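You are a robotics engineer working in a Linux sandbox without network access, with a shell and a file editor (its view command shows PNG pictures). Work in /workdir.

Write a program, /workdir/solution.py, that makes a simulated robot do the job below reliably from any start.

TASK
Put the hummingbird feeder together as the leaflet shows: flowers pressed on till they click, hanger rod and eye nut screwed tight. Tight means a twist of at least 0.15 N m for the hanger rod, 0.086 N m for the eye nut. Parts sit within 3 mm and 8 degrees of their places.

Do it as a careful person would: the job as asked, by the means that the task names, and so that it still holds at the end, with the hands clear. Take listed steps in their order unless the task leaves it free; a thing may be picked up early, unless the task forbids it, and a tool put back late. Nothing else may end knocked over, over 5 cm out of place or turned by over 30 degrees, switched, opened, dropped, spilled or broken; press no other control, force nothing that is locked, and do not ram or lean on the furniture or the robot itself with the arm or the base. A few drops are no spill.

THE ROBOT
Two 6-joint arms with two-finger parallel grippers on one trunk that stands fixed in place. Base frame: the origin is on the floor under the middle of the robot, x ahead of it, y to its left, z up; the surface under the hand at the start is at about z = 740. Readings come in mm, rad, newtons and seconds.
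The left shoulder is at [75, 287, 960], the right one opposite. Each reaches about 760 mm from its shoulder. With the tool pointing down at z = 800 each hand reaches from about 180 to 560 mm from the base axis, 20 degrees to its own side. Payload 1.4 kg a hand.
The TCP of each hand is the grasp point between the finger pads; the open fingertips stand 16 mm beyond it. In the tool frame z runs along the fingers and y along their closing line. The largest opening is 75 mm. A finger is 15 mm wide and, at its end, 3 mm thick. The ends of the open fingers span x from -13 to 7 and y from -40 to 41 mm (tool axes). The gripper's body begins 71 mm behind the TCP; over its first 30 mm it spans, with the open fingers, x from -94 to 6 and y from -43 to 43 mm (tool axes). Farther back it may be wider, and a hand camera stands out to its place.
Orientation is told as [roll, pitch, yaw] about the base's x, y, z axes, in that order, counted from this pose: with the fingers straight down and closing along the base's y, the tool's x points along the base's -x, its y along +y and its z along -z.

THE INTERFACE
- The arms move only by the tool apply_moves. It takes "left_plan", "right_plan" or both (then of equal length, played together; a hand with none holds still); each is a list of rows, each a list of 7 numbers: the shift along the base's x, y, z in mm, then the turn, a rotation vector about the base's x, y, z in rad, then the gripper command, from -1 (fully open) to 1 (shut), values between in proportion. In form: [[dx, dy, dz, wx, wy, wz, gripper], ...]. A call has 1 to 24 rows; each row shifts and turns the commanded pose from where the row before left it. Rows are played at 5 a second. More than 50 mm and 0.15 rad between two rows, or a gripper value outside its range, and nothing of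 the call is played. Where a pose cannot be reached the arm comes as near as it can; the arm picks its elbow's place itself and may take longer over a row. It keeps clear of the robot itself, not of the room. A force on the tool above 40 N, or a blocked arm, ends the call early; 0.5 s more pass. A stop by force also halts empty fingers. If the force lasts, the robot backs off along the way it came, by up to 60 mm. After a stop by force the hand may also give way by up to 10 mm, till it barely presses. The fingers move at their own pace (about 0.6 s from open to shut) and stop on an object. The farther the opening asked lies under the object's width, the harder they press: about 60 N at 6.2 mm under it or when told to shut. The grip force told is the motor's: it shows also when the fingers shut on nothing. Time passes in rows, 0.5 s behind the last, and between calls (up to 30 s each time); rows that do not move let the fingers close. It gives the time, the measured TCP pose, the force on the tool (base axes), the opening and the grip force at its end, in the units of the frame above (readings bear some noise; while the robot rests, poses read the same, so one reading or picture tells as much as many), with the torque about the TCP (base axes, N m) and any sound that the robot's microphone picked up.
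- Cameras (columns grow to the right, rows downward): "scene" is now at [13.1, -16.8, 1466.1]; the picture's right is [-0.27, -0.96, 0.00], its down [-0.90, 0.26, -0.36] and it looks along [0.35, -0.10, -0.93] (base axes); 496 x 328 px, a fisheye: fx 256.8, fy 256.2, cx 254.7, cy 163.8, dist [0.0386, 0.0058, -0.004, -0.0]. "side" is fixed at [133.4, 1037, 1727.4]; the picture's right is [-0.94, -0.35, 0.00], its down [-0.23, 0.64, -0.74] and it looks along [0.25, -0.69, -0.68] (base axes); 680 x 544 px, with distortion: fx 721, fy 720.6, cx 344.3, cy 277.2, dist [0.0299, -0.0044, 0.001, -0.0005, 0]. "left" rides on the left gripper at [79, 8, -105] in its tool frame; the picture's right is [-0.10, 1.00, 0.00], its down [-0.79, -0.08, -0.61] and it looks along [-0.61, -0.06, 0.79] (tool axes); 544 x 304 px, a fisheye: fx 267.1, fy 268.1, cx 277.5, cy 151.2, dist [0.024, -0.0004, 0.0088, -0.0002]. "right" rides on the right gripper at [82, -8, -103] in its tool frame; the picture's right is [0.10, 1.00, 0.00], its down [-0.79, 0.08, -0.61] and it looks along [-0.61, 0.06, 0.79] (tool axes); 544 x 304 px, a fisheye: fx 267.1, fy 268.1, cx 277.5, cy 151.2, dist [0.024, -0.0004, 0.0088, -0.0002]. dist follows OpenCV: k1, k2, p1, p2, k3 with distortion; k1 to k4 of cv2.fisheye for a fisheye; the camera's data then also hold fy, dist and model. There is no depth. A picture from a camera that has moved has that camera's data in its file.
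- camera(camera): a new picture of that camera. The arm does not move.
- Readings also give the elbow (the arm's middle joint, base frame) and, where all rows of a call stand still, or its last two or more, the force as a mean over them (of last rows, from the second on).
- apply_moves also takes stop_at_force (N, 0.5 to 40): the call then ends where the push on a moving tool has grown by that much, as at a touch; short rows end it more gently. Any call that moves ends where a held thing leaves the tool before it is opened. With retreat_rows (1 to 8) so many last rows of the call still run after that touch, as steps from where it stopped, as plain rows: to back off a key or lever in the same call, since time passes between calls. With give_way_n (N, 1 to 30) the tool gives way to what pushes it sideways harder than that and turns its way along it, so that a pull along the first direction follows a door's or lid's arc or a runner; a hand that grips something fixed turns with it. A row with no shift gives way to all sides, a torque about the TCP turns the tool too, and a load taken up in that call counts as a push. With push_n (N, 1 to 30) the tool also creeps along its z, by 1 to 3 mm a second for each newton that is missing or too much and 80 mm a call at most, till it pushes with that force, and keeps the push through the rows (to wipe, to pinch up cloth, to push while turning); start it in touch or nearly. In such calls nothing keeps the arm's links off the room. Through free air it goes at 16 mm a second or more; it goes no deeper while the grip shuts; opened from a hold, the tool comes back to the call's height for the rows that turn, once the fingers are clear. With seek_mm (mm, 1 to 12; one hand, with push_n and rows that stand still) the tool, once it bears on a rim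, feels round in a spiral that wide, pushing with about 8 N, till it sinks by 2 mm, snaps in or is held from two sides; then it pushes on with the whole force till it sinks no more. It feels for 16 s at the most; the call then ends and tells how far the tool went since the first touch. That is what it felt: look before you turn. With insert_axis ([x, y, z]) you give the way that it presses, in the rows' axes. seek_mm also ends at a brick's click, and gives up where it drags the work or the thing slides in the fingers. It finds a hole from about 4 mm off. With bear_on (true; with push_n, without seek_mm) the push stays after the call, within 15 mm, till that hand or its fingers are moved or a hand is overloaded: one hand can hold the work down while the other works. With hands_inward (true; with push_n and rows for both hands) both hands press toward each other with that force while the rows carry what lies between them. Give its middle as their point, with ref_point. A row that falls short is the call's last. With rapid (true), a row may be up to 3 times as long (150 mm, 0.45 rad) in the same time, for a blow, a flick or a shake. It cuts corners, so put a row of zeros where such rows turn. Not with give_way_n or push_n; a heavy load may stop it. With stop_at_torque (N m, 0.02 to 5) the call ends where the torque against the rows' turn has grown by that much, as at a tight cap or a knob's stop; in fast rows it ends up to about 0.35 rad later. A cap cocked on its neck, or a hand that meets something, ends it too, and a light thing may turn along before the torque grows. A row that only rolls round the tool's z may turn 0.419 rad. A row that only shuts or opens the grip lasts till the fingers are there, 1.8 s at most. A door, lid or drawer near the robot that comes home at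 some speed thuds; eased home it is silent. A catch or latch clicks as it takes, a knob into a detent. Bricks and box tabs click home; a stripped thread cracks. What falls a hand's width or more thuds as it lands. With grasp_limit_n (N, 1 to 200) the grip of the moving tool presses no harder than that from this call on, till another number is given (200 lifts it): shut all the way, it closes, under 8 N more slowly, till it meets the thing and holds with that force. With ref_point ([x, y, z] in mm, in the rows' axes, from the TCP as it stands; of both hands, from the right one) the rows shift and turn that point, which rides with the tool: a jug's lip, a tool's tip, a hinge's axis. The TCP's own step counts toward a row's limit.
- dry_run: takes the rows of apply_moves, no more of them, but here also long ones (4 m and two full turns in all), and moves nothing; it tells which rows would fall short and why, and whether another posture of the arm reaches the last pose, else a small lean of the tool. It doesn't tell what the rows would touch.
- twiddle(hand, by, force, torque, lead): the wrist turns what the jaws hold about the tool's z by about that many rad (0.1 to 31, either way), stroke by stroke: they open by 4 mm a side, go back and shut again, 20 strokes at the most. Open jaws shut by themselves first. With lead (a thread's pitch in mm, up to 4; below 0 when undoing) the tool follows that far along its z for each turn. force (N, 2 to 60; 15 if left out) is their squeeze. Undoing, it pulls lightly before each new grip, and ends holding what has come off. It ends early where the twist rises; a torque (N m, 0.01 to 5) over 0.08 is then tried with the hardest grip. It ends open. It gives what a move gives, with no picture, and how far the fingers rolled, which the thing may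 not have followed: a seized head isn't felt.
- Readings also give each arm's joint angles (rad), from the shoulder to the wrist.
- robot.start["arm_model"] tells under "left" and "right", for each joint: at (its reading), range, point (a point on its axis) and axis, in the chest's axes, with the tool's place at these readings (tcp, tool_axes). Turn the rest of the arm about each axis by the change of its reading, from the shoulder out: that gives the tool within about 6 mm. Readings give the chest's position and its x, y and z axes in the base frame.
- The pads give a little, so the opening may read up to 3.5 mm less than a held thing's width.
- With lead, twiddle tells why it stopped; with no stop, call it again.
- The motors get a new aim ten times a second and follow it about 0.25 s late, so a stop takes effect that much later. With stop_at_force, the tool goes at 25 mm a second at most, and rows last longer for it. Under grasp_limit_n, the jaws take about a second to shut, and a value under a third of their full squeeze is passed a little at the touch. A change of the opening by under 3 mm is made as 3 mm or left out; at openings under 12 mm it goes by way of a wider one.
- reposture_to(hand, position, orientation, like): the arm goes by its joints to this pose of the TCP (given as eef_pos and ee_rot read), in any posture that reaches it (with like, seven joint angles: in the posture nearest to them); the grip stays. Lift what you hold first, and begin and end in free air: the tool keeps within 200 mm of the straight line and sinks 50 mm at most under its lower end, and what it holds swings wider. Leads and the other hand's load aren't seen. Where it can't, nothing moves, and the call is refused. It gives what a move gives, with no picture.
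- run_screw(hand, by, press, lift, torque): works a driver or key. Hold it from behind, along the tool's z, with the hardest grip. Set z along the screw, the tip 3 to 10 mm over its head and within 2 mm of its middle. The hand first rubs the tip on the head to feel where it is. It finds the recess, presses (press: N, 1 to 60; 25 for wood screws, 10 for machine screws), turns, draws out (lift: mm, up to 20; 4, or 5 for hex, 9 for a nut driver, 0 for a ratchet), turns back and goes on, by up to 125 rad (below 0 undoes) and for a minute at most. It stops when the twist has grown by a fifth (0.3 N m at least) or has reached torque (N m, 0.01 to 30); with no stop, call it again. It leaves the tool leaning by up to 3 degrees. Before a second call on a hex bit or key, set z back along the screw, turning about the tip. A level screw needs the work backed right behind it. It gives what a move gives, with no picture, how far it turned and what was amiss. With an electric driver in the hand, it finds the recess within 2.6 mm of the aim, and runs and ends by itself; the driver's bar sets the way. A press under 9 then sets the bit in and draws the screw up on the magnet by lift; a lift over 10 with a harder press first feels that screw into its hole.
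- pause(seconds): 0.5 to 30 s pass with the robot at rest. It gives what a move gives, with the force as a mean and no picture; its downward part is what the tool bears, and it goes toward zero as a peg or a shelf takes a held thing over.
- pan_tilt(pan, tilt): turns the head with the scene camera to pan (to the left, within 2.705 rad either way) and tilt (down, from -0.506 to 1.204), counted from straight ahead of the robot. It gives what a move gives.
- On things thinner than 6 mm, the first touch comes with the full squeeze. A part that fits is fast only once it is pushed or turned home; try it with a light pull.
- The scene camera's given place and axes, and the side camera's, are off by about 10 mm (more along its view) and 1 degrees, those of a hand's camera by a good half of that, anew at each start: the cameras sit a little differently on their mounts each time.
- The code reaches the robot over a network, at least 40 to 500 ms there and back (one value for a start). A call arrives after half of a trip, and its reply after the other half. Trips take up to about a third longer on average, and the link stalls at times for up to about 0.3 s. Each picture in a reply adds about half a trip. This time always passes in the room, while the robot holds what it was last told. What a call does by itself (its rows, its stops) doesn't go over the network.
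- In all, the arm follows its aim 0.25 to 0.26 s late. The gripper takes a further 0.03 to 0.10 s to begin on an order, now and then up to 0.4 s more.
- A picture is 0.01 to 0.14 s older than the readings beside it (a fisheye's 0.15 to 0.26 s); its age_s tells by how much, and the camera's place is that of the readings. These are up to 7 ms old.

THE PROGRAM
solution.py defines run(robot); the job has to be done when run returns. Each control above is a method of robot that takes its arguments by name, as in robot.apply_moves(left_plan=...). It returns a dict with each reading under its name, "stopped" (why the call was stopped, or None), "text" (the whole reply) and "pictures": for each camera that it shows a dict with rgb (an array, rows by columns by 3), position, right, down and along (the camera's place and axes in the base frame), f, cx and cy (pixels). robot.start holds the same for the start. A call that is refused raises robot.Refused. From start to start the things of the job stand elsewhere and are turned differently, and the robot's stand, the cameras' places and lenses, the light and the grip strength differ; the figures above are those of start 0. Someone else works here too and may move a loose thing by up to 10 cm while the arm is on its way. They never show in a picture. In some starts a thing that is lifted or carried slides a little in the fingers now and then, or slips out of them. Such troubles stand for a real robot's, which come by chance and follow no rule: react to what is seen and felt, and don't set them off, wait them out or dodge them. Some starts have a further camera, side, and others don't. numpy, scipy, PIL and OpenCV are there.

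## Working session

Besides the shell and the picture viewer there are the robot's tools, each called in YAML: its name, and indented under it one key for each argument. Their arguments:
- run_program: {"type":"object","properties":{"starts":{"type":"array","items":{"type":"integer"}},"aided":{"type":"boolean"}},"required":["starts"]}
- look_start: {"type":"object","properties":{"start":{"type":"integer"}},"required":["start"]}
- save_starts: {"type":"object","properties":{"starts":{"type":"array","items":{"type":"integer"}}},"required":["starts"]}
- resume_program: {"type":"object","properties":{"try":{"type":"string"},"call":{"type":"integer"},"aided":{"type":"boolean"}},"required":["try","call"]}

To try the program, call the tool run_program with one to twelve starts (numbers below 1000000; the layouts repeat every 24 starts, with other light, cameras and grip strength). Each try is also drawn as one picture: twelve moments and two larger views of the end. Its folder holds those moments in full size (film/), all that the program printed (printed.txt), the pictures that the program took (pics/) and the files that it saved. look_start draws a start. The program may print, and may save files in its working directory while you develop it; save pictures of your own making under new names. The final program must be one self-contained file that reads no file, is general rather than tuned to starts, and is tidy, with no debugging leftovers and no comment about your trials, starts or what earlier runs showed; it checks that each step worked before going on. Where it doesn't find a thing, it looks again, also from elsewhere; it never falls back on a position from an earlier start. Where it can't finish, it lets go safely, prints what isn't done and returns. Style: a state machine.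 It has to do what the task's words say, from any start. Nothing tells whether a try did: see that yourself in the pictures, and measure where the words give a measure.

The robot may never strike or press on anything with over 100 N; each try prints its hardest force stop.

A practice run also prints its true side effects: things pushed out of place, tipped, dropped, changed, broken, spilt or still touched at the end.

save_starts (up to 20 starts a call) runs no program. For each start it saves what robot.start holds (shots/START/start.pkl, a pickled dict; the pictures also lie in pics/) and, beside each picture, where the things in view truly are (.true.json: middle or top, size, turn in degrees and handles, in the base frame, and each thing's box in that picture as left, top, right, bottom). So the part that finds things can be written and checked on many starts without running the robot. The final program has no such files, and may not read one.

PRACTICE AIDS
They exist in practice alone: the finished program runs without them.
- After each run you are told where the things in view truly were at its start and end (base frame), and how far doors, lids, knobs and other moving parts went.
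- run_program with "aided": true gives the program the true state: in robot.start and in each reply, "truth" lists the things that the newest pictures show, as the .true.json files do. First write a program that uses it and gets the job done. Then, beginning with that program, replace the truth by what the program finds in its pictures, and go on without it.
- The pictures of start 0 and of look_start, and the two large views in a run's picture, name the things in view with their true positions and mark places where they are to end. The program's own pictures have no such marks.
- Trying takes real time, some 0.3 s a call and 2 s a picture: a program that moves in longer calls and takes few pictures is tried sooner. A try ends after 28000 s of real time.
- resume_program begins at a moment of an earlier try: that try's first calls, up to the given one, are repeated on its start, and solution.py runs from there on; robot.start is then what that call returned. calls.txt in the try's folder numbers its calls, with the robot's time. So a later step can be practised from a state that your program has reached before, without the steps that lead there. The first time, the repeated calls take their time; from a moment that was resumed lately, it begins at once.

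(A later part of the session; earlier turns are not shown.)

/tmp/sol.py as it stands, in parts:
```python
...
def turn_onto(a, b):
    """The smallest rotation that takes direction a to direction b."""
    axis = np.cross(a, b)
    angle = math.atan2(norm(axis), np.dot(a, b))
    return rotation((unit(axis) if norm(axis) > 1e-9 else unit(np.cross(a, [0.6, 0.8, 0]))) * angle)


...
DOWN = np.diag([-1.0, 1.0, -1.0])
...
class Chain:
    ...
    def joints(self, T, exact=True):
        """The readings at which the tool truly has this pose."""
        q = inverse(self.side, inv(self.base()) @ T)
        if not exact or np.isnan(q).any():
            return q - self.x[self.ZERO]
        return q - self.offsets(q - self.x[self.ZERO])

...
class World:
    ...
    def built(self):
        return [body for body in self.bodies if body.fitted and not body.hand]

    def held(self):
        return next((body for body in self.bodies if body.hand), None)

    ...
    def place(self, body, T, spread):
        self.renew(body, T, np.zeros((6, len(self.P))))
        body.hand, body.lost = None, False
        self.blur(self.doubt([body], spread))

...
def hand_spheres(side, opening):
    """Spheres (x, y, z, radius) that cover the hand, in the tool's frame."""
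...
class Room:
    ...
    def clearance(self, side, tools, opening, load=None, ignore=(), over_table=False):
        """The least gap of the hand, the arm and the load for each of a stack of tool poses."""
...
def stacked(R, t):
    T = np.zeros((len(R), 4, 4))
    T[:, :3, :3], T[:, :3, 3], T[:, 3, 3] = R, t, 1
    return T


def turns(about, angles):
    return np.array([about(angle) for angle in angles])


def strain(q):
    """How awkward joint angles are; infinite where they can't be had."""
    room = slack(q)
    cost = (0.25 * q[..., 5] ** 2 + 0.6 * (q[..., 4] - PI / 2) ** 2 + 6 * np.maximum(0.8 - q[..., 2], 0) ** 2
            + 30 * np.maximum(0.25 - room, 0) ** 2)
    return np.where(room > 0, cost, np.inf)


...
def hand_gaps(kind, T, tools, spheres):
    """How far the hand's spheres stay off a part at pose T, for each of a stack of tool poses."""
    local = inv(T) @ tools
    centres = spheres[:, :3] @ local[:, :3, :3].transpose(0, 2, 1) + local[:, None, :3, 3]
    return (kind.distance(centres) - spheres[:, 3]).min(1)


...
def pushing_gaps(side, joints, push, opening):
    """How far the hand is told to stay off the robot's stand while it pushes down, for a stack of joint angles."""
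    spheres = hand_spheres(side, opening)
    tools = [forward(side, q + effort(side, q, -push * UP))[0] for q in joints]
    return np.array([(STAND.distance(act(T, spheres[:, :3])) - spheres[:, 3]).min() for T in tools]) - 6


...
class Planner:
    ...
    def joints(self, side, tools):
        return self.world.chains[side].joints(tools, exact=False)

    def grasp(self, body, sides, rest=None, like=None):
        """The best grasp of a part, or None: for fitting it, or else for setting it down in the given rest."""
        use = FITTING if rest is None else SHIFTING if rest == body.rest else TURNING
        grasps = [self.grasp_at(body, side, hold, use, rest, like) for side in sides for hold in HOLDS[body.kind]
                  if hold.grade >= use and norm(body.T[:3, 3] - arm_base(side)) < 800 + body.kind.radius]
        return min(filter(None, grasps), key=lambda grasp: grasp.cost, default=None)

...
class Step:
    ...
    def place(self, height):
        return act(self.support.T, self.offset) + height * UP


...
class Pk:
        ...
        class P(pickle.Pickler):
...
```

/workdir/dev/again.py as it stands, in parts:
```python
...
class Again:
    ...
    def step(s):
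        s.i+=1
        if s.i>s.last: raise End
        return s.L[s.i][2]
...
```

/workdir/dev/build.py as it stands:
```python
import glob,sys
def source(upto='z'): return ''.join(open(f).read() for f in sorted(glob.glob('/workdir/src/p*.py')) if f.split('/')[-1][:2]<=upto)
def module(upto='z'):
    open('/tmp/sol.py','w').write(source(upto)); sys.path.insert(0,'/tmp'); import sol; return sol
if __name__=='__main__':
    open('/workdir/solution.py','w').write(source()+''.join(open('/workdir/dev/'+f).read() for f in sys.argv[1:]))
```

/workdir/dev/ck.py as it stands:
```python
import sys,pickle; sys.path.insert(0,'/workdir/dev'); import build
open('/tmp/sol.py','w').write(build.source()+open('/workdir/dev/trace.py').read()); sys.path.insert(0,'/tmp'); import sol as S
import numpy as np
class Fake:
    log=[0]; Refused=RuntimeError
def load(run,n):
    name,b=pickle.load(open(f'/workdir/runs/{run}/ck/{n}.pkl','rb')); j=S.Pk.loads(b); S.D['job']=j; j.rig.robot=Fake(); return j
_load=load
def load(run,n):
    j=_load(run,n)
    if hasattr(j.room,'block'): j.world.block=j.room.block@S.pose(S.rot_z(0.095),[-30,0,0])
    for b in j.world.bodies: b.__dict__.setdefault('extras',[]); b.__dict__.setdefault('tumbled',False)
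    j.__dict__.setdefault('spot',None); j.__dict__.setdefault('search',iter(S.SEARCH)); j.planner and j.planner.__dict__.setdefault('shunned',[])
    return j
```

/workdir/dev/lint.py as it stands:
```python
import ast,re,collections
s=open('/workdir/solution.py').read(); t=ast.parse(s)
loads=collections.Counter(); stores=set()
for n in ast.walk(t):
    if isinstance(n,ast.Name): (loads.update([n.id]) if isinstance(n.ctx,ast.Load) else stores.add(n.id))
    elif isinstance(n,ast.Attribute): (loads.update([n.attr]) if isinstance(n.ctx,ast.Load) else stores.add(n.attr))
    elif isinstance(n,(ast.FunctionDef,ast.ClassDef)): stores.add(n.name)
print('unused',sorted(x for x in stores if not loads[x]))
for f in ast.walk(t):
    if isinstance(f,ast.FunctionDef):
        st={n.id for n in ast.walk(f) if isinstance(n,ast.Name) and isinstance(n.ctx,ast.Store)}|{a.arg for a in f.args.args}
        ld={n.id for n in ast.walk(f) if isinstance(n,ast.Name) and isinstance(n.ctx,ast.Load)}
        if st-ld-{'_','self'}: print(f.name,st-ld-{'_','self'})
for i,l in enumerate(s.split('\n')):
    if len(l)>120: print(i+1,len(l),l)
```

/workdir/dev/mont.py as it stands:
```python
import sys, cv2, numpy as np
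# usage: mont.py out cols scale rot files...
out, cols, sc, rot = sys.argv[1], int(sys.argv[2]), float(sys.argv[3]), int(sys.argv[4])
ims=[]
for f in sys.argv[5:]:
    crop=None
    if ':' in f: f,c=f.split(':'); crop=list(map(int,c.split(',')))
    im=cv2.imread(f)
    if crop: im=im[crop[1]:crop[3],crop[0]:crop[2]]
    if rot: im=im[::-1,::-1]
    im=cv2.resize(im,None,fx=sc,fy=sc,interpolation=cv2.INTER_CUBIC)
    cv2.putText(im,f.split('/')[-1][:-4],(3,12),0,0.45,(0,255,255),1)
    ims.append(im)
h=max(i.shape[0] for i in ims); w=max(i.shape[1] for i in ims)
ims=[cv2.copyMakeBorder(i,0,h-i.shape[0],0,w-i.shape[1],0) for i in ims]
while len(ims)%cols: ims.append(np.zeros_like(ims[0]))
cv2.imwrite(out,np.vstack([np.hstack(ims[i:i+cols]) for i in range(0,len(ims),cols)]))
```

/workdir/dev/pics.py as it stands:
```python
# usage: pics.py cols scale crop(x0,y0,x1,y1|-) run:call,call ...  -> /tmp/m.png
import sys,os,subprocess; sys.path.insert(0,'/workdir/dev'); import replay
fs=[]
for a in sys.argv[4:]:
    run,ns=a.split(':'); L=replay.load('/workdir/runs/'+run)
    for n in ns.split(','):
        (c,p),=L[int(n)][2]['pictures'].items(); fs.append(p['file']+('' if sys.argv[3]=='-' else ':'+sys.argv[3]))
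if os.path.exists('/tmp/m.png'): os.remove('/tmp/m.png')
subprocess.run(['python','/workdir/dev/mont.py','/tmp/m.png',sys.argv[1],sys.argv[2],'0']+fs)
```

View /tmp/m.png

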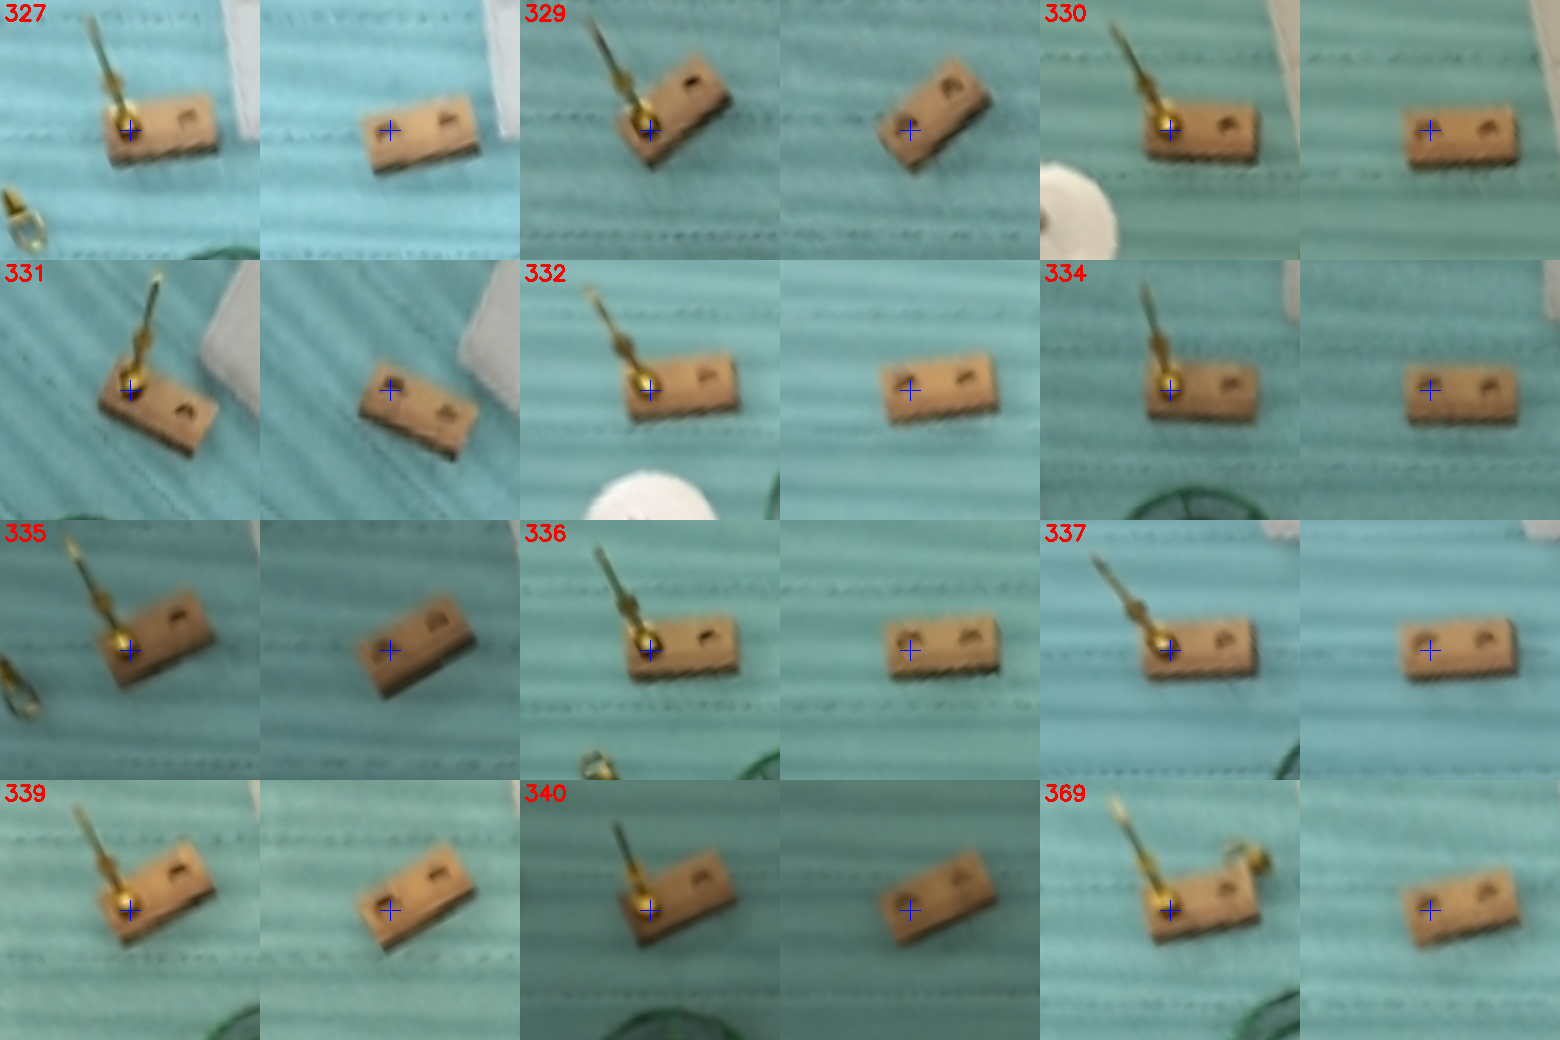

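```bash
cd /workdir && for a in "330 232 275" "332 224 243" "337 282 312"; do set -- $a; echo == $1; awk -v a=$2 -v b=$3 '$1>=a && $1<=b' runs/042_start$1/trace.txt | cut -c1-150; done; grep -l "can't be fitted" runs/0[34]*/trace.txt;  grep -c "have not closed" runs/0[34]*/trace.txt | grep -v ":0"; python dev/pics.py 3 1 - 042_start330:249 042_start332:240 042_start337:290
```

```text
== 330
 232   look right 0.1s cove:0.88/72/2.8 flow3:0.73/75/1.5 +2   rel -0.15 -0.63 h 8.62 tilt 3 -1
 232 PICK flow5 t=420 right rest None hold [ 0.   0.  17.5] lean 0.00 cant 0.00 cost 0.3 
 236   look right 0.0s flow5:0.81/74/4.3 +3   
 239   look right 0.0s flow5:0.82/84/2.0 +3   
 240   glide [-0.9 -1.4 -1.2]  [-2.1, -0.1, 2.2]
 241   look right 0.0s flow5:0.80/97/0.5 +3   
 246   settled [  1.3  -0.9   0.9 -10.8  -8.3  10.2] 
 247   fingers 0.0 25.8 37.5 
 248   glide [-0.7 -0.6  3.5]  [1.6, 0.6, -2.6]
 249   look right 0.0s flow5:0.81/57/1.3 +3  inhand [-0.4 -0.1 21. ] [  20.3   11.9 -999.7] 
 249 FIT flow5 t=450 
 249 TROUBLE Trouble("the flower can't be fitted as it is held")
 249 RECOVER flow5 t=450 
 251   glide [-2.3 -0.6 -1.1]  [-6.0, 1.7, 0.3]
 251 SET_DOWN flow5 t=456 
 251   berth [ 490 -360] [ -0.2   0.2 -10. ]
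 253   look right 0.0s flow5:0.79/55/1.2 +1  inhand [-0.5 -0.1 21.2] [   9.7   11.1 -999.9] 
 255   settled [-0.5  0.9 -0.6  2.8  7.6  5.3] 
 256   glide [-1.9  0.9 -2.4]  [-5.5, 0.6, 1.9]
 257   fingers 40.0 39.8 0.1 
 259   look right 0.0s flow5:0.81/82/0.2 +1   
 259 PICK flow5 t=471 right rest None hold [ 0.   0.  17.5] lean 0.00 cant 0.00 cost 0.0 
 261   look right 0.0s flow5:0.82/76/0.6 +1   
 264   look right 0.0s flow5:0.81/83/0.4 +1   
 265   glide [-0.3  0.3 -0.4]  [0.4, 0.4, 1.9]
 266   look right 0.1s flow5:0.81/97/0.7 +1   
 269   settled [-0.8  0.1 -0.7 -1.4  7.3  1.9] 
 270   fingers 0.0 26.0 36.4 
 271   glide [ 2.3 -0.3  3.5]  [-1.0, -0.9, -1.9]
 272   look right 0.0s flow5:0.77/62/0.6 +1  inhand [ 1.6 -0.1 24.3] [ -20.     6.9 -999.8] 
 272 FIT flow5 t=490 
 275   look right 1.0s cove:0.61/59/1.6 flow5:0.74/60/0.9 +2  inhand [ 1.7 -0.1 24.2] [ -28.1   10.2 -999.6] rel 0.12 -2.36 h 29.65 tilt 8 14
== 332
 224   fingers 40.0 39.6 0.1 
 226   look right 0.1s flow4:0.83/93/0.8 +4   
 226 PICK flow4 t=390 right rest None hold [ 0.   0.  17.5] lean 0.00 cant 0.00 cost 0.0 
 228   look right 0.1s flow4:0.74/74/0.8 +4   
 231   look right 0.1s flow4:0.75/83/0.5 +3   
 232   glide [0.2 0.7 0.7]  [-2.0, -0.5, 1.0]
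 233   look right 0.0s flow4:0.80/94/1.7 +3   
 237   settled [ 1.1  0.3  1.   3.2 -3.2  2.3] 
 238   fingers 0.0 25.5 35.3 
 239   glide [3.  0.7 5.1]  [0.5, 0.4, -2.2]
 240   look right 0.1s flow4:0.72/59/1.9 +4  inhand [-1.9  0.  21.3] [   7.7    9.4 -999.9] 
 240 FIT flow4 t=410 
 240 TROUBLE Trouble("the flower can't be fitted as it is held")
 240 RECOVER flow4 t=410 
 242   glide [2.6 0.4 3. ]  [1.7, 0.3, -1.7]
 242 SET_DOWN flow4 t=414 
 242   berth [ 490 -220] [ -0.1   0.1 -10. ]
== 337
 282   look right 0.1s cove:0.76/80/1.6 flow1:0.76/77/1.1 +3   rel 0.05 -0.49 h 8.33 tilt -5 3
 282 PICK flow2 t=518 right rest 0 hold [ 0.   0.  17.5] lean 0.30 cant 0.00 cost 0.3 
 285   look right 0.1s flow2:0.62/84/1.3 +1   
 288   look right 0.0s flow2:0.80/99/0.4 +1   
 290   look right 0.0s flow2:0.85/97/0.9 +1   
 291   glide [-1.3 -0.2 -4.5]  [0.0, 0.9, 2.2]
 292   look right 0.1s flow2:0.00/111/0.0X +0 lost flow2  
 295   settled [ 0.9 -0.2  0.3  6.1  5.1 -3.4] 
 296   fingers 0.0 0.0 38.6 
 296 TROUBLE Trouble('the fingers have not closed on the flower')
 296 RECOVER flow2 t=542 
 298   fingers 40.0 40.0 0.1 
 299   glide [ 4.4 -1.  10. ]  [-0.3, 0.3, -2.5]
 300   glide [0.4 0.2 2. ]  [0.0, 0.5, -2.5]
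 301   look right 0.3s  +1   
 301 PICK flow2 t=550 right rest 0 hold [ 0.   0.  17.5] lean 0.65 cant 0.00 cost 1.5 
 303   look right 0.1s flow2:0.76/95/0.8 +1   
 306   look right 0.1s flow2:0.84/109/0.4 +1   
 308   look right 0.0s flow2:0.86/110/0.9 +1   
 309   glide [ 1.8 -1.2  0.6]  [-7.3, 2.4, 2.0]
 310   look right 0.0s flow2:0.64/119/0.7 +1   
runs/034_start286/trace.txt
runs/037_start19/trace.txt
runs/042_start330/trace.txt
runs/042_start332/trace.txt
runs/032_start114/trace.txt:1
runs/036_start18/trace.txt:1
runs/036_start21/trace.txt:6
runs/038_start295/trace.txt:1
runs/038_start297/trace.txt:1
runs/042_start337/trace.txt:1
```

```bash
cd /workdir && cat > /tmp/i.py <<'E'
import sys; sys.path.insert(0,'/workdir/dev')
from ck import *
np.set_printoptions(precision=1,suppress=True,linewidth=220)
for run,n in (('042_start330',249),('042_start330',272),('042_start332',240)):
    j=load(run,n); step=j.step; b=j.world.held() ; side=b.hand; held=b.T; P=j.planner
    places=[step.place(step.clear),step.place(step.seat)]
    R=S.turns(S.rot_z,S.AROUND)@S.turn_onto(S.DOWN@held[:3,2],S.UP)@S.DOWN
    tools=[S.stacked(R,p-R@held[:3,3]) for p in places]; J=[P.joints(side,t) for t in tools]
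    c=np.max([S.strain(q) for q in J],0); ok=np.isfinite(c)
    print(run,n,places[1],'opening',j.grasp.opening,'dish',j.dish.T[:3,3]); print(' strain',c[ok])
    for t in tools: print(' gap',j.room.clearance(side,t[ok],j.grasp.opening,ignore=[b]))
    print(' push',S.pushing_gaps(side,J[-1][ok],28,j.grasp.opening))
    sp=S.hand_spheres(side,j.grasp.opening)
    print(' ',[(o.kind.name,round(float(S.hand_gaps(o.kind,o.T,tools[1][ok],sp).max()),1)) for o in j.world.built()])
E
python /tmp/i.py; python dev/pics.py 3 1 - 042_start337:290,292,301
```

```text
042_start330 249 [263.9  22.5 783.6] opening 40.0 dish [297.8  51.1 740. ]
 strain [0.2 0.1 0.1 0.  0.  0.  0.  0.  0.  0.1 0.1 0.2 0.3 0.3 0.5 0.6 0.7 1.  2.8 1.2 0.7 0.6 0.5 0.4 0.3]
 gap [14.8 14.7 14.9 16.  17.4 19.3 19.3 17.9 14.4 12.4 12.1 11.3 10.7 11.  10.6 10.2 10.9 12.6 14.7 10.9 11.3 11.  11.5 12.3 12.9]
 gap [-0.6 -0.7 -1.3 -1.3 -1.3 -1.3 -1.3 -1.2 -1.2 -1.1 -1.   1.8  3.4  1.1  1.1  1.1  0.9 -1.2 -1.3  4.2  4.2  4.2  2.3 -0.5 -0.6]
 push [-12.1  -6.9  -2.    3.   10.4  19.9  30.8  27.7  24.9  18.5   0.8 -15.2 -29.  -37.1 -35.4 -34.4 -35.9 -40.7 -37.1 -15.4 -16.9 -14.3 -16.3 -16.8 -15.4]
  [('dish', 11.8), ('perch ring', 18.6), ('cover', 6.2), ('flower', 45.3), ('flower', 25.8), ('flower', 57.0)]
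042_start330 272 [263.8  22.5 783.6] opening 40.0 dish [297.8  51.1 740. ]
 strain [0.2 0.1 0.1 0.  0.  0.  0.  0.  0.  0.1 0.1 0.2 0.3 0.4 0.5 0.6 0.7 1.  1.4 0.8 0.6 0.5 0.4 0.3]
 gap [16.5 16.5 16.2 16.9 18.7 20.7 22.5 19.6 16.7 14.3 13.3 13.4 13.3 13.6 13.1 13.1 14.  15.8 13.3 13.8 13.5 13.6 13.5 14.5]
 gap [2.4 2.3 2.3 2.2 2.2 2.1 2.1 2.1 2.1 2.1 2.4 3.4 5.3 6.  5.4 3.9 2.9 2.4 5.5 6.1 5.5 3.7 2.8 2.4]
 push [-17.6 -15.3  -8.5  -0.1   5.8  14.3  24.2  21.1  19.   13.5  -3.4 -18.6 -31.6 -32.6 -31.3 -34.4 -33.4 -36.3 -18.  -17.4 -18.8 -22.3 -21.3 -19.3]
  [('dish', 15.2), ('perch ring', 22.1), ('cover', 8.1), ('flower', 45.8), ('flower', 27.1), ('flower', 54.2)]
042_start332 240 [260.2 -29.7 783.5] opening 40.0 dish [300.1 -10.3 740.1]
 strain [0.2 0.1 0.1 0.  0.  0.  0.  0.  0.  0.1 0.1 0.2 0.2 0.3 0.4 0.6 0.7 0.9 2.4 1.3 0.8 0.6 0.5 0.4 0.3]
 gap [15.3 16.4 17.8 19.7 19.7 19.7 18.1 14.9 13.2 12.7 11.5 11.  11.  10.2 10.  10.8 12.7 15.  14.2 11.4 11.8 13.1 13.7 14.6 15.3]
 gap [-0.4 -0.8 -0.9 -0.9 -0.9 -0.9 -0.8 -0.8 -0.8 -0.6  2.6  4.7  3.5  2.5  1.7  0.1 -0.7 -0.8 -0.7  4.8  3.   0.  -0.3 -0.3 -0.3]
 push [-11.6 -10.6 -10.   -5.8   2.3  10.9  18.8  18.2  15.1  13.1  -0.1 -16.5 -30.3 -28.4 -33.  -35.6 -33.7 -34.4 -33.4  -8.7 -10.3 -16.7 -16.4 -14.5 -12.9]
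  [('dish', 12.1), ('perch ring', 17.9), ('cover', 6.8), ('flower', 23.3), ('flower', 47.2)]
```

View /tmp/m.png

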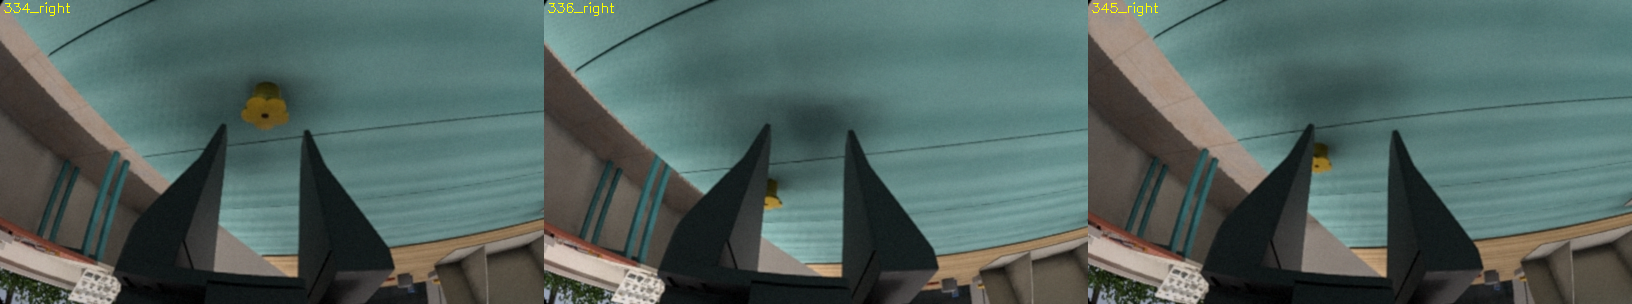

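```bash
cd /workdir && python dev/build.py && python dev/lint.py; wc -l solution.py; grep -n "open(\|pickle\|truth\|import \|print(\|sleep" solution.py; grep -n -i "start [0-9]\|trial\|earlier run\|debug\|todo\|layout" solution.py; sed -n 1,40p solution.py; grep -n "#" solution.py | cut -c1-150; awk 'length>120' solution.py | wc -l
```

```text
unused ['_', '__init__']
2535 solution.py
7:import itertools
8:import math
9:import re
11:import cv2
12:import numpy as np
2011:                print(f"Trouble: {trouble}.")
2018:        print("Not done: " + ", ".join(left) + "." if left else "The feeder is put together.")
"""Put the hummingbird feeder together.

A Kalman filter learns the arms' true geometry and the parts' poses from the outlines seen by the cameras.
A state machine then takes the parts in the leaflet's order, fits each one and checks it by sight and feel.
Lengths are in mm, angles in rad, poses are 4 x 4 matrices.
"""
import itertools
import math
import re

import cv2
import numpy as np

PI = math.pi
TABLE_Z = 740.0
UP = np.array([0.0, 0.0, 1.0])
SIDES = {"left": 1, "right": -1}


class Trouble(Exception):
    """A step did not go as it should."""


# ---------------------------------------------------------------- rigid motions

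def norm(v):
    return float(np.linalg.norm(v))


def unit(v):
    v = np.asarray(v, float)
    return v / np.maximum(np.linalg.norm(v, axis=-1, keepdims=True), 1e-12)


def wrap(angle):
    return (angle + PI) % (2 * PI) - PI


def skew(v):
    return np.array([[0.0, -v[2], v[1]], [v[2], 0.0, -v[0]], [-v[1], v[0], 0.0]])
24:# ---------------------------------------------------------------- rigid motions
125:# ---------------------------------------------------------------- arm kinematics
198:# ---------------------------------------------------------------- pictures
201:# Mean and spread of log(R / G), log(G / B) and log(G), each relative to the table's colour.
281:# ---------------------------------------------------------------- shapes
427:# ---------------------------------------------------------------- fitting outlines to a picture
524:        # Three further unknowns take up what all edges share: a swelling and a shift of the picture.
541:# ---------------------------------------------------------------- the fingers as seen by the hand's camera
576:# ---------------------------------------------------------------- the parts
728:# ---------------------------------------------------------------- the filter
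939:# ---------------------------------------------------------------- finding and following the parts
948:# How a part may shift in the fingers, with z along its weight: a little, far downward, or any way.
1212:# ---------------------------------------------------------------- what stands in the way
1359:# ---------------------------------------------------------------- moving the arms
1361:TRAIL = np.array([5, 22, 17, 11, 11, 11]) * 1e-3      # how far friction lets each joint trail its command
1363:STIFFNESS = np.array([80, 80, 80, 10, 10, 10]) * 1e3  # N mm / rad
1587:# ---------------------------------------------------------------- choosing grasps and places
1921:# ---------------------------------------------------------------- the job
1934:STRAY = 100  # how far a missing part may be from where it was last seen
2020:    # ------------------------------------------------------------ states
2346:    # ------------------------------------------------------------ helpers
0
```

run_program:
  starts: [400,401,402,403,404,405,406,407,408,409,410,411]

```text
start 400: the program ran to its end; ended at 1530 s after 775 calls; force stops 0; side effects: none; picture: runs/043_start400/film.png
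truly, at the start (base frame, mm): nectar dish middle [589.0, 185.0, 776.0], turned -1.0 degrees; perch ring middle [367.0, 303.0, 750.0], turned 72.0 degrees; feeder cover middle [324.0, -290.0, 752.0], turned -93.0 degrees; rain guard middle [465.0, 568.0, 757.0], turned 91.0 degrees; ant moat middle [415.0, -129.0, 752.0], turned 63.0 degrees; feeding flower middle [568.0, -181.0, 749.0], turned -4.0 degrees; feeding flower middle [442.0, 23.0, 749.0], turned -43.0 degrees; feeding flower middle [589.0, -43.0, 749.0], turned -40.0 degrees; feeding flower middle [436.0, -284.0, 749.0], turned -141.0 degrees; feeding flower middle [500.0, -246.0, 749.0], turned 77.0 degrees; hanger rod middle [645.0, 361.0, 797.0], turned -59.0 degrees; eye nut middle [722.0, 505.0, 748.0], turned -160.0 degrees; drilled block middle [660.0, 336.0, 746.0], turned -59.0 degrees
truly, at the end (base frame, mm): nectar dish middle [300.0, 97.0, 776.0], turned -115.0 degrees; perch ring middle [300.0, 98.0, 774.0], turned -43.0 degrees; feeder cover middle [299.0, 97.0, 788.0], turned -131.0 degrees; rain guard middle [300.0, 97.0, 853.0], turned 12.0 degrees; ant moat middle [300.0, 97.0, 881.0], turned -56.0 degrees; feeding flower middle [266.0, 126.0, 794.0], turned -154.0 degrees; feeding flower middle [343.0, 93.0, 794.0], turned -104.0 degrees; feeding flower middle [316.0, 138.0, 794.0], turned -98.0 degrees; feeding flower middle [310.0, 54.0, 794.0], turned -119.0 degrees; feeding flower middle [262.0, 74.0, 794.0], turned 15.0 degrees; hanger rod middle [300.0, 97.0, 852.0], turned -94.0 degrees; eye nut middle [300.0, 97.0, 918.0], turned 178.0 degrees
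The feeder is put together.

start 401: the program ran to its end; ended at 1572 s after 814 calls; force stops 0; side effects: none; picture: runs/043_start401/film.png
truly, at the start (base frame, mm): nectar dish middle [494.0, 109.0, 776.0], turned 88.0 degrees; perch ring middle [469.0, 332.0, 750.0], turned -112.0 degrees; feeder cover middle [440.0, -118.0, 752.0], turned -98.0 degrees; rain guard middle [392.0, 588.0, 757.0], turned 0.0 degrees; ant moat middle [511.0, -288.0, 752.0], turned 109.0 degrees; feeding flower middle [310.0, -319.0, 749.0], turned -150.0 degrees; feeding flower middle [620.0, 0.0, 749.0], turned 6.0 degrees; feeding flower middle [605.0, -106.0, 749.0], turned 113.0 degrees; feeding flower middle [314.0, -196.0, 749.0], turned -144.0 degrees; feeding flower middle [419.0, -309.0, 749.0], turned -24.0 degrees; hanger rod middle [708.0, 414.0, 797.0], turned -50.0 degrees; eye nut middle [638.0, 140.0, 748.0], turned 89.0 degrees
truly, at the end (base frame, mm): nectar dish middle [299.0, 41.0, 776.0], turned 27.0 degrees; perch ring middle [300.0, 41.0, 774.0], turned 124.0 degrees; feeder cover middle [299.0, 41.0, 788.0], turned -153.0 degrees; rain guard middle [299.0, 41.0, 853.0], turned -124.0 degrees; ant moat middle [299.0, 41.0, 881.0], turned 51.0 degrees; feeding flower middle [255.0, 34.0, 794.0], turned 135.0 degrees; feeding flower middle [330.0, 73.0, 794.0], turned -55.0 degrees; feeding flower middle [278.0, 80.0, 794.0], turned 111.0 degrees; feeding flower middle [338.0, 22.0, 794.0], turned 83.0 degrees; feeding flower middle [292.0, -2.0, 794.0], turned -30.0 degrees; hanger rod middle [299.0, 41.0, 852.0], turned -84.0 degrees; eye nut middle [299.0, 41.0, 918.0], turned -167.0 degrees
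Trouble: the dish is not to be seen where it should be.
The feeder is put together.

start 402: the program ran to its end; ended at 1644 s after 802 calls; force stops 0; side effects: none; picture: runs/043_start402/film.png
truly, at the start (base frame, mm): nectar dish middle [503.0, 57.0, 776.0], turned -86.0 degrees; perch ring middle [414.0, 283.0, 750.0], turned 166.0 degrees; feeder cover middle [418.0, -119.0, 752.0], turned -73.0 degrees; rain guard middle [597.0, 529.0, 757.0], turned -97.0 degrees; ant moat middle [773.0, -252.0, 752.0], turned 119.0 degrees; feeding flower middle [699.0, -391.0, 749.0], turned 147.0 degrees; feeding flower middle [415.0, -284.0, 749.0], turned -19.0 degrees; feeding flower middle [588.0, -128.0, 749.0], turned -132.0 degrees; feeding flower middle [528.0, -280.0, 749.0], turned 175.0 degrees; feeding flower middle [559.0, -362.0, 749.0], turned 91.0 degrees; hanger rod middle [697.0, 402.0, 797.0], turned -92.0 degrees; eye nut middle [579.0, 246.0, 748.0], turned 45.0 degrees
truly, at the end (base frame, mm): nectar dish middle [301.0, 46.0, 776.0], turned 174.0 degrees; perch ring middle [301.0, 47.0, 774.0], turned 53.0 degrees; feeder cover middle [300.0, 46.0, 788.0], turned -128.0 degrees; rain guard middle [301.0, 46.0, 853.0], turned 153.0 degrees; ant moat middle [301.0, 46.0, 881.0], turned 77.0 degrees; feeding flower middle [264.0, 22.0, 794.0], turned 97.0 degrees; feeding flower middle [344.0, 45.0, 794.0], turned -100.0 degrees; feeding flower middle [312.0, 4.0, 794.0], turned -135.0 degrees; feeding flower middle [315.0, 88.0, 794.0], turned 153.0 degrees; feeding flower middle [266.0, 73.0, 794.0], turned 160.0 degrees; hanger rod middle [301.0, 46.0, 852.0], turned -127.0 degrees; eye nut middle [301.0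, 46.0, 918.0], turned -170.0 degrees
The feeder is put together.

start 403: the program ran to its end; ended at 1461 s after 718 calls; force stops 0; side effects: none; picture: runs/043_start403/film.png
truly, at the start (base frame, mm): nectar dish middle [418.0, -261.0, 776.0], turned -134.0 degrees; perch ring middle [543.0, -103.0, 750.0], turned -133.0 degrees; feeder cover middle [288.0, -362.0, 752.0], turned 51.0 degrees; rain guard middle [617.0, 110.0, 757.0], turned -50.0 degrees; ant moat middle [144.0, -607.0, 752.0], turned -116.0 degrees; feeding flower middle [224.0, -464.0, 749.0], turned -130.0 degrees; feeding flower middle [433.0, -420.0, 749.0], turned 116.0 degrees; feeding flower middle [244.0, -518.0, 749.0], turned 129.0 degrees; feeding flower middle [59.0, -636.0, 749.0], turned -28.0 degrees; feeding flower middle [427.0, -672.0, 749.0], turned -170.0 degrees; hanger rod middle [772.0, -153.0, 797.0], turned -118.0 degrees; eye nut middle [567.0, -324.0, 748.0], turned -126.0 degrees
truly, at the end (base frame, mm): nectar dish middle [332.0, 5.0, 776.0], turned -168.0 degrees; perch ring middle [331.0, 5.0, 774.0], turned 144.0 degrees; feeder cover middle [332.0, 6.0, 788.0], turned 39.0 degrees; rain guard middle [332.0, 5.0, 853.0], turned 154.0 degrees; ant moat middle [333.0, 5.0, 881.0], turned 13.0 degrees; feeding flower middle [329.0, 50.0, 794.0], turned -45.0 degrees; feeding flower middle [373.0, 21.0, 794.0], turned 65.0 degrees; feeding flower middle [289.0, 17.0, 794.0], turned 80.0 degrees; feeding flower middle [359.0, -29.0, 794.0], turned 95.0 degrees; feeding flower middle [308.0, -31.0, 794.0], turned 118.0 degrees; hanger rod middle [332.0, 5.0, 852.0], turned -57.0 degrees; eye nut middle [332.0, 5.0, 918.0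], turned -65.0 degrees
The feeder is put together.

start 404: the program ran to its end; ended at 1761 s after 804 calls; force stops 0; side effects: none; picture: runs/043_start404/film.png
truly, at the start (base frame, mm): nectar dish middle [573.0, -4.0, 776.0], turned -105.0 degrees; perch ring middle [504.0, 201.0, 750.0], turned -88.0 degrees; feeder cover middle [495.0, -199.0, 752.0], turned -101.0 degrees; rain guard middle [495.0, 417.0, 757.0], turned 25.0 degrees; ant moat middle [513.0, -379.0, 752.0], turned 130.0 degrees; feeding flower middle [646.0, -154.0, 749.0], turned -64.0 degrees; feeding flower middle [306.0, -225.0, 749.0], turned -68.0 degrees; feeding flower middle [530.0, -453.0, 749.0], turned 119.0 degrees; feeding flower middle [622.0, -430.0, 749.0], turned 165.0 degrees; feeding flower middle [346.0, 13.0, 749.0], turned 88.0 degrees; hanger rod middle [644.0, 415.0, 797.0], turned -84.0 degrees; eye nut middle [321.0, 150.0, 748.0], turned 19.0 degrees; drilled block middle [647.0, 385.0, 746.0], turned -84.0 degrees
truly, at the end (base frame, mm): nectar dish middle [296.0, -6.0, 776.0], turned -172.0 degrees; perch ring middle [297.0, -6.0, 774.0], turned 161.0 degrees; feeder cover middle [296.0, -6.0, 788.0], turned -154.0 degrees; rain guard middle [296.0, -6.0, 853.0], turned -70.0 degrees; ant moat middle [296.0, -6.0, 881.0], turned 144.0 degrees; feeding flower middle [276.0, 33.0, 794.0], turned -78.0 degrees; feeding flower middle [335.0, -27.0, 794.0], turned 176.0 degrees; feeding flower middle [252.0, -13.0, 794.0], turned 8.0 degrees; feeding flower middle [288.0, -50.0, 794.0], turned 176.0 degrees; feeding flower middle [327.0, 24.0, 794.0], turned 90.0 degrees; hanger rod middle [296.0, -6.0, 852.0], turned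 -137.0 degrees; eye nut middle [296.0, -6.0, 918.0], turned -82.0 degrees
The feeder is put together.

start 405: the program ran to its end; ended at 1652 s after 865 calls; force stops 0; side effects: none; picture: runs/043_start405/film.png
truly, at the start (base frame, mm): nectar dish middle [470.0, 111.0, 776.0], turned -94.0 degrees; perch ring middle [388.0, 344.0, 750.0], turned -93.0 degrees; feeder cover middle [246.0, 12.0, 752.0], turned -3.0 degrees; rain guard middle [470.0, 558.0, 757.0], turned 116.0 degrees; ant moat middle [402.0, -395.0, 752.0], turned 26.0 degrees; feeding flower middle [762.0, -144.0, 749.0], turned -28.0 degrees; feeding flower middle [352.0, -6.0, 749.0], turned 51.0 degrees; feeding flower middle [603.0, -199.0, 749.0], turned -27.0 degrees; feeding flower middle [528.0, -249.0, 749.0], turned -161.0 degrees; feeding flower middle [498.0, -144.0, 749.0], turned -64.0 degrees; hanger rod middle [638.0, 499.0, 797.0], turned -54.0 degrees; eye nut middle [646.0, 324.0, 748.0], turned -134.0 degrees
truly, at the end (base frame, mm): nectar dish middle [311.0, 7.0, 776.0], turned -160.0 degrees; perch ring middle [311.0, 7.0, 774.0], turned -178.0 degrees; feeder cover middle [310.0, 7.0, 788.0], turned -54.0 degrees; rain guard middle [311.0, 7.0, 853.0], turned -128.0 degrees; ant moat middle [311.0, 7.0, 881.0], turned 22.0 degrees; feeding flower middle [275.0, -19.0, 794.0], turned -89.0 degrees; feeding flower middle [324.0, -35.0, 794.0], turned 19.0 degrees; feeding flower middle [275.0, 33.0, 794.0], turned 10.0 degrees; feeding flower middle [324.0, 49.0, 794.0], turned -148.0 degrees; feeding flower middle [354.0, 7.0, 794.0], turned 7.0 degrees; hanger rod middle [311.0, 7.0, 852.0], turned -53.0 degrees; eye nut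 middle [311.0, 7.0, 918.0], turned -167.0 degrees
Trouble: stopped in row 9 (left hand): the held thing left the tool; the commanded pose is now the measured one.
The feeder is put together.

start 406: the program ran to its end; ended at 1525 s after 779 calls; force stops 0; side effects: none; picture: runs/043_start406/film.png
truly, at the start (base frame, mm): nectar dish middle [481.0, -128.0, 776.0], turned -176.0 degrees; perch ring middle [481.0, 185.0, 750.0], turned -82.0 degrees; feeder cover middle [502.0, -504.0, 752.0], turned -163.0 degrees; rain guard middle [561.0, 421.0, 757.0], turned -156.0 degrees; ant moat middle [419.0, -346.0, 752.0], turned -45.0 degrees; feeding flower middle [351.0, -158.0, 749.0], turned -23.0 degrees; feeding flower middle [559.0, -260.0, 749.0], turned 162.0 degrees; feeding flower middle [597.0, -113.0, 749.0], turned 37.0 degrees; feeding flower middle [247.0, -368.0, 749.0], turned 73.0 degrees; feeding flower middle [548.0, -324.0, 749.0], turned 105.0 degrees; hanger rod middle [680.0, 212.0, 797.0], turned -93.0 degrees; eye nut middle [457.0, 21.0, 748.0], turned 137.0 degrees
truly, at the end (base frame, mm): nectar dish middle [305.0, 88.0, 776.0], turned 147.0 degrees; perch ring middle [305.0, 88.0, 774.0], turned -166.0 degrees; feeder cover middle [306.0, 88.0, 788.0], turned -100.0 degrees; rain guard middle [306.0, 88.0, 853.0], turned 75.0 degrees; ant moat middle [306.0, 88.0, 881.0], turned -112.0 degrees; feeding flower middle [300.0, 132.0, 794.0], turned -41.0 degrees; feeding flower middle [285.0, 49.0, 794.0], turned -154.0 degrees; feeding flower middle [262.0, 96.0, 794.0], turned 42.0 degrees; feeding flower middle [345.0, 107.0, 794.0], turned 93.0 degrees; hanger rod middle [305.0, 88.0,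 852.0], turned -104.0 degrees; eye nut middle [305.0, 88.0, 918.0], turned 23.0 degrees
Trouble: stopped in row 6 (left hand): the held thing left the tool; the commanded pose is now the measured one.
The feeder is put together.

start 407: the program ran to its end; ended at 1674 s after 728 calls; force stops 0; side effects: none; picture: runs/043_start407/film.png
truly, at the start (base frame, mm): nectar dish middle [349.0, 83.0, 776.0], turned -18.0 degrees; perch ring middle [469.0, 319.0, 750.0], turned -68.0 degrees; feeder cover middle [295.0, -291.0, 752.0], turned -176.0 degrees; rain guard middle [462.0, 553.0, 757.0], turned 162.0 degrees; ant moat middle [517.0, 35.0, 752.0], turned -89.0 degrees; feeding flower middle [407.0, -101.0, 749.0], turned 84.0 degrees; feeding flower middle [571.0, -75.0, 749.0], turned 111.0 degrees; feeding flower middle [534.0, 137.0, 749.0], turned 175.0 degrees; feeding flower middle [467.0, -209.0, 749.0], turned -17.0 degrees; feeding flower middle [647.0, -118.0, 749.0], turned -40.0 degrees; hanger rod middle [714.0, 427.0, 797.0], turned -63.0 degrees; eye nut middle [675.0, 540.0, 748.0], turned -61.0 degrees
truly, at the end (base frame, mm): nectar dish middle [304.0, 33.0, 776.0], turned -124.0 degrees; perch ring middle [305.0, 35.0, 774.0], turned 144.0 degrees; feeder cover middle [304.0, 34.0, 788.0], turned 137.0 degrees; rain guard middle [304.0, 34.0, 853.0], turned 67.0 degrees; ant moat middle [305.0, 34.0, 881.0], turned -42.0 degrees; feeding flower middle [344.0, 15.0, 794.0], turned -61.0 degrees; feeding flower middle [283.0, 73.0, 794.0], turned 96.0 degrees; feeding flower middle [335.0, 66.0, 794.0], turned 150.0 degrees; feeding flower middle [261.0, 26.0, 794.0], turned -105.0 degrees; feeding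 flower middle [299.0, -10.0, 794.0], turned -62.0 degrees; hanger rod middle [304.0, 33.0, 852.0], turned -113.0 degrees; eye nut middle [304.0, 33.0, 918.0], turned -176.0 degrees
The feeder is put together.

start 408: the program ran to its end; ended at 1570 s after 767 calls; force stops 0; side effects: none; picture: runs/043_start408/film.png
truly, at the start (base frame, mm): nectar dish middle [528.0, -49.0, 776.0], turned -84.0 degrees; perch ring middle [460.0, 187.0, 750.0], turned -101.0 degrees; feeder cover middle [519.0, -503.0, 752.0], turned 17.0 degrees; rain guard middle [398.0, 409.0, 757.0], turned 158.0 degrees; ant moat middle [481.0, -171.0, 752.0], turned 84.0 degrees; feeding flower middle [400.0, -182.0, 749.0], turned 77.0 degrees; feeding flower middle [460.0, -284.0, 749.0], turned 69.0 degrees; feeding flower middle [537.0, -340.0, 749.0], turned -39.0 degrees; feeding flower middle [379.0, -302.0, 749.0], turned 66.0 degrees; feeding flower middle [697.0, -261.0, 749.0], turned 22.0 degrees; hanger rod middle [659.0, 346.0, 797.0], turned -86.0 degrees; eye nut middle [539.0, 400.0, 748.0], turned 129.0 degrees
truly, at the end (base frame, mm): nectar dish middle [309.0, -1.0, 776.0], turned -131.0 degrees; perch ring middle [310.0, -1.0, 774.0], turned 170.0 degrees; feeder cover middle [309.0, -1.0, 788.0], turned -48.0 degrees; rain guard middle [309.0, -1.0, 853.0], turned 109.0 degrees; ant moat middle [309.0, -1.0, 881.0], turned 95.0 degrees; feeding flower middle [327.0, -41.0, 794.0], turned 80.0 degrees; feeding flower middle [318.0, 42.0, 794.0], turned 57.0 degrees; feeding flower middle [270.0, 21.0, 794.0], turned -39.0 degrees; feeding flower middle [352.0, 4.0, 794.0], turned -2.0 degrees; feeding flower middle [276.0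, -31.0, 794.0], turned -34.0 degrees; hanger rod middle [309.0, -1.0, 852.0], turned -102.0 degrees; eye nut middle [309.0, -1.0, 918.0], turned -163.0 degrees
Trouble: the flower can't be fitted as it is held.
The feeder is put together.

start 409: the program ran to its end; ended at 2057 s after 862 calls; force stops 0; side effects: none; picture: runs/043_start409/film.png
truly, at the start (base frame, mm): nectar dish middle [487.0, 57.0, 776.0], turned -96.0 degrees; perch ring middle [435.0, 281.0, 750.0], turned -110.0 degrees; feeder cover middle [301.0, 2.0, 752.0], turned 68.0 degrees; rain guard middle [389.0, 542.0, 757.0], turned 70.0 degrees; ant moat middle [665.0, 32.0, 752.0], turned 4.0 degrees; feeding flower middle [686.0, -98.0, 749.0], turned -149.0 degrees; feeding flower middle [563.0, -468.0, 749.0], turned -2.0 degrees; feeding flower middle [406.0, -196.0, 749.0], turned 28.0 degrees; feeding flower middle [568.0, -247.0, 749.0], turned 92.0 degrees; feeding flower middle [482.0, -131.0, 749.0], turned -115.0 degrees; hanger rod middle [606.0, 478.0, 797.0], turned -87.0 degrees; eye nut middle [652.0, 269.0, 748.0], turned 70.0 degrees
truly, at the end (base frame, mm): nectar dish middle [303.0, 0.0, 776.0], turned -152.0 degrees; perch ring middle [303.0, -1.0, 774.0], turned -173.0 degrees; feeder cover middle [303.0, -1.0, 788.0], turned 38.0 degrees; rain guard middle [303.0, -1.0, 853.0], turned -136.0 degrees; ant moat middle [303.0, -1.0, 881.0], turned 30.0 degrees; feeding flower middle [261.0, 12.0, 794.0], turned -115.0 degrees; feeding flower middle [278.0, -37.0, 794.0], turned -73.0 degrees; feeding flower middle [330.0, -35.0, 794.0], turned 48.0 degrees; feeding flower middle [302.0, 43.0, 794.0], turned -169.0 degrees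; feeding flower middle [345.0, 14.0, 794.0], turned 170.0 degrees; hanger rod middle [303.0, 0.0, 852.0], turned -82.0 degrees; eye nut middle [303.0, 0.0, 918.0], turned -62.0 degrees
Trouble: stopped in row 21 (right hand): the arm was blocked (hand on something outside); the commanded pose is now the measured one.
The feeder is put together.

start 410: the program ran to its end; ended at 1645 s after 739 calls; force stops 0; side effects: none; picture: runs/043_start410/film.png
truly, at the start (base frame, mm): nectar dish middle [561.0, -19.0, 776.0], turned -95.0 degrees; perch ring middle [471.0, 242.0, 750.0], turned -97.0 degrees; feeder cover middle [341.0, 4.0, 752.0], turned -167.0 degrees; rain guard middle [421.0, 502.0, 757.0], turned 104.0 degrees; ant moat middle [497.0, -314.0, 752.0], turned -178.0 degrees; feeding flower middle [246.0, -156.0, 749.0], turned 54.0 degrees; feeding flower middle [393.0, -248.0, 749.0], turned 80.0 degrees; feeding flower middle [657.0, -170.0, 749.0], turned -164.0 degrees; feeding flower middle [585.0, -231.0, 749.0], turned -113.0 degrees; feeding flower middle [453.0, -457.0, 749.0], turned -98.0 degrees; hanger rod middle [659.0, 377.0, 797.0], turned -78.0 degrees; eye nut middle [661.0, 185.0, 748.0], turned -46.0 degrees
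truly, at the end (base frame, mm): nectar dish middle [299.0, 4.0, 776.0], turned -145.0 degrees; perch ring middle [300.0, 4.0, 774.0], turned 177.0 degrees; feeder cover middle [298.0, 4.0, 788.0], turned 119.0 degrees; rain guard middle [298.0, 4.0, 853.0], turned -58.0 degrees; ant moat middle [299.0, 4.0, 881.0], turned 165.0 degrees; feeding flower middle [330.0, -26.0, 794.0], turned 35.0 degrees; feeding flower middle [337.0, 26.0, 794.0], turned 9.0 degrees; feeding flower middle [255.0, 10.0, 794.0], turned 102.0 degrees; feeding flower middle [290.0, 48.0, 794.0], turned -14.0 degrees; feeding flower middle [280.0, -35.0, 794.0], turned -98.0 degrees; hanger rod middle [299.0, 4.0, 852.0], turned -111.0 degrees; eye nut middle [299.0, 4.0, 918.0], turned 175.0 degrees
The feeder is put together.

start 411: the program ran to its end; ended at 1912 s after 866 calls; force stops 0; side effects: none; picture: runs/043_start411/film.png
truly, at the start (base frame, mm): nectar dish middle [435.0, -14.0, 776.0], turned 147.0 degrees; perch ring middle [457.0, 215.0, 750.0], turned -90.0 degrees; feeder cover middle [483.0, -263.0, 752.0], turned -159.0 degrees; rain guard middle [411.0, 457.0, 757.0], turned 66.0 degrees; ant moat middle [660.0, -163.0, 752.0], turned -50.0 degrees; feeding flower middle [366.0, -414.0, 749.0], turned 44.0 degrees; feeding flower middle [659.0, -296.0, 749.0], turned 67.0 degrees; feeding flower middle [678.0, -49.0, 749.0], turned 177.0 degrees; feeding flower middle [568.0, -398.0, 749.0], turned -103.0 degrees; feeding flower middle [304.0, -238.0, 749.0], turned 169.0 degrees; hanger rod middle [652.0, 367.0, 797.0], turned -60.0 degrees; eye nut middle [646.0, 53.0, 748.0], turned -70.0 degrees
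truly, at the end (base frame, mm): nectar dish middle [309.0, 13.0, 776.0], turned 53.0 degrees; perch ring middle [310.0, 13.0, 774.0], turned 140.0 degrees; feeder cover middle [309.0, 13.0, 788.0], turned 95.0 degrees; rain guard middle [309.0, 13.0, 853.0], turned -94.0 degrees; ant moat middle [309.0, 13.0, 881.0], turned -3.0 degrees; feeding flower middle [319.0, 56.0, 794.0], turned 46.0 degrees; feeding flower middle [271.0, 36.0, 794.0], turned -43.0 degrees; feeding flower middle [353.0, 17.0, 794.0], turned 66.0 degrees; feeding flower middle [276.0, -16.0, 794.0], turned -40.0 degrees; feeding flower middle [326.0, -27.0, 794.0], turned 112.0 degrees; hanger rod middle [309.0, 13.0, 852.0], turned -126.0 degrees; eye nut middle [309.0, 13.0, 918.0], turned -62.0 degrees
Trouble: stopped in row 9 (right hand): the held thing left the tool; the commanded pose is now the measured one.
Trouble: stopped in row 7 (right hand): the held thing left the tool; the commanded pose is now the measured one.
The feeder is put together.
```

```bash
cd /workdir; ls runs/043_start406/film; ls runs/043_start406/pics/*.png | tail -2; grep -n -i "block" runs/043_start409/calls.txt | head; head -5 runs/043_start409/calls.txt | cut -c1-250
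```

```text
00_0s.png
01_45s.png
02_97s.png
03_143s.png
04_223s.png
05_356s.png
06_545s.png
07_710s.png
08_879s.png
09_1029s.png
10_1271s.png
11_1525s.png
runs/043_start406/pics/832_left.png
runs/043_start406/pics/841_left.png
1 2.1 s reposture_to
2 4.3 s reposture_to
3 6.2 s pan_tilt
4 6.7 s camera
5 10.5 s pan_tilt
```

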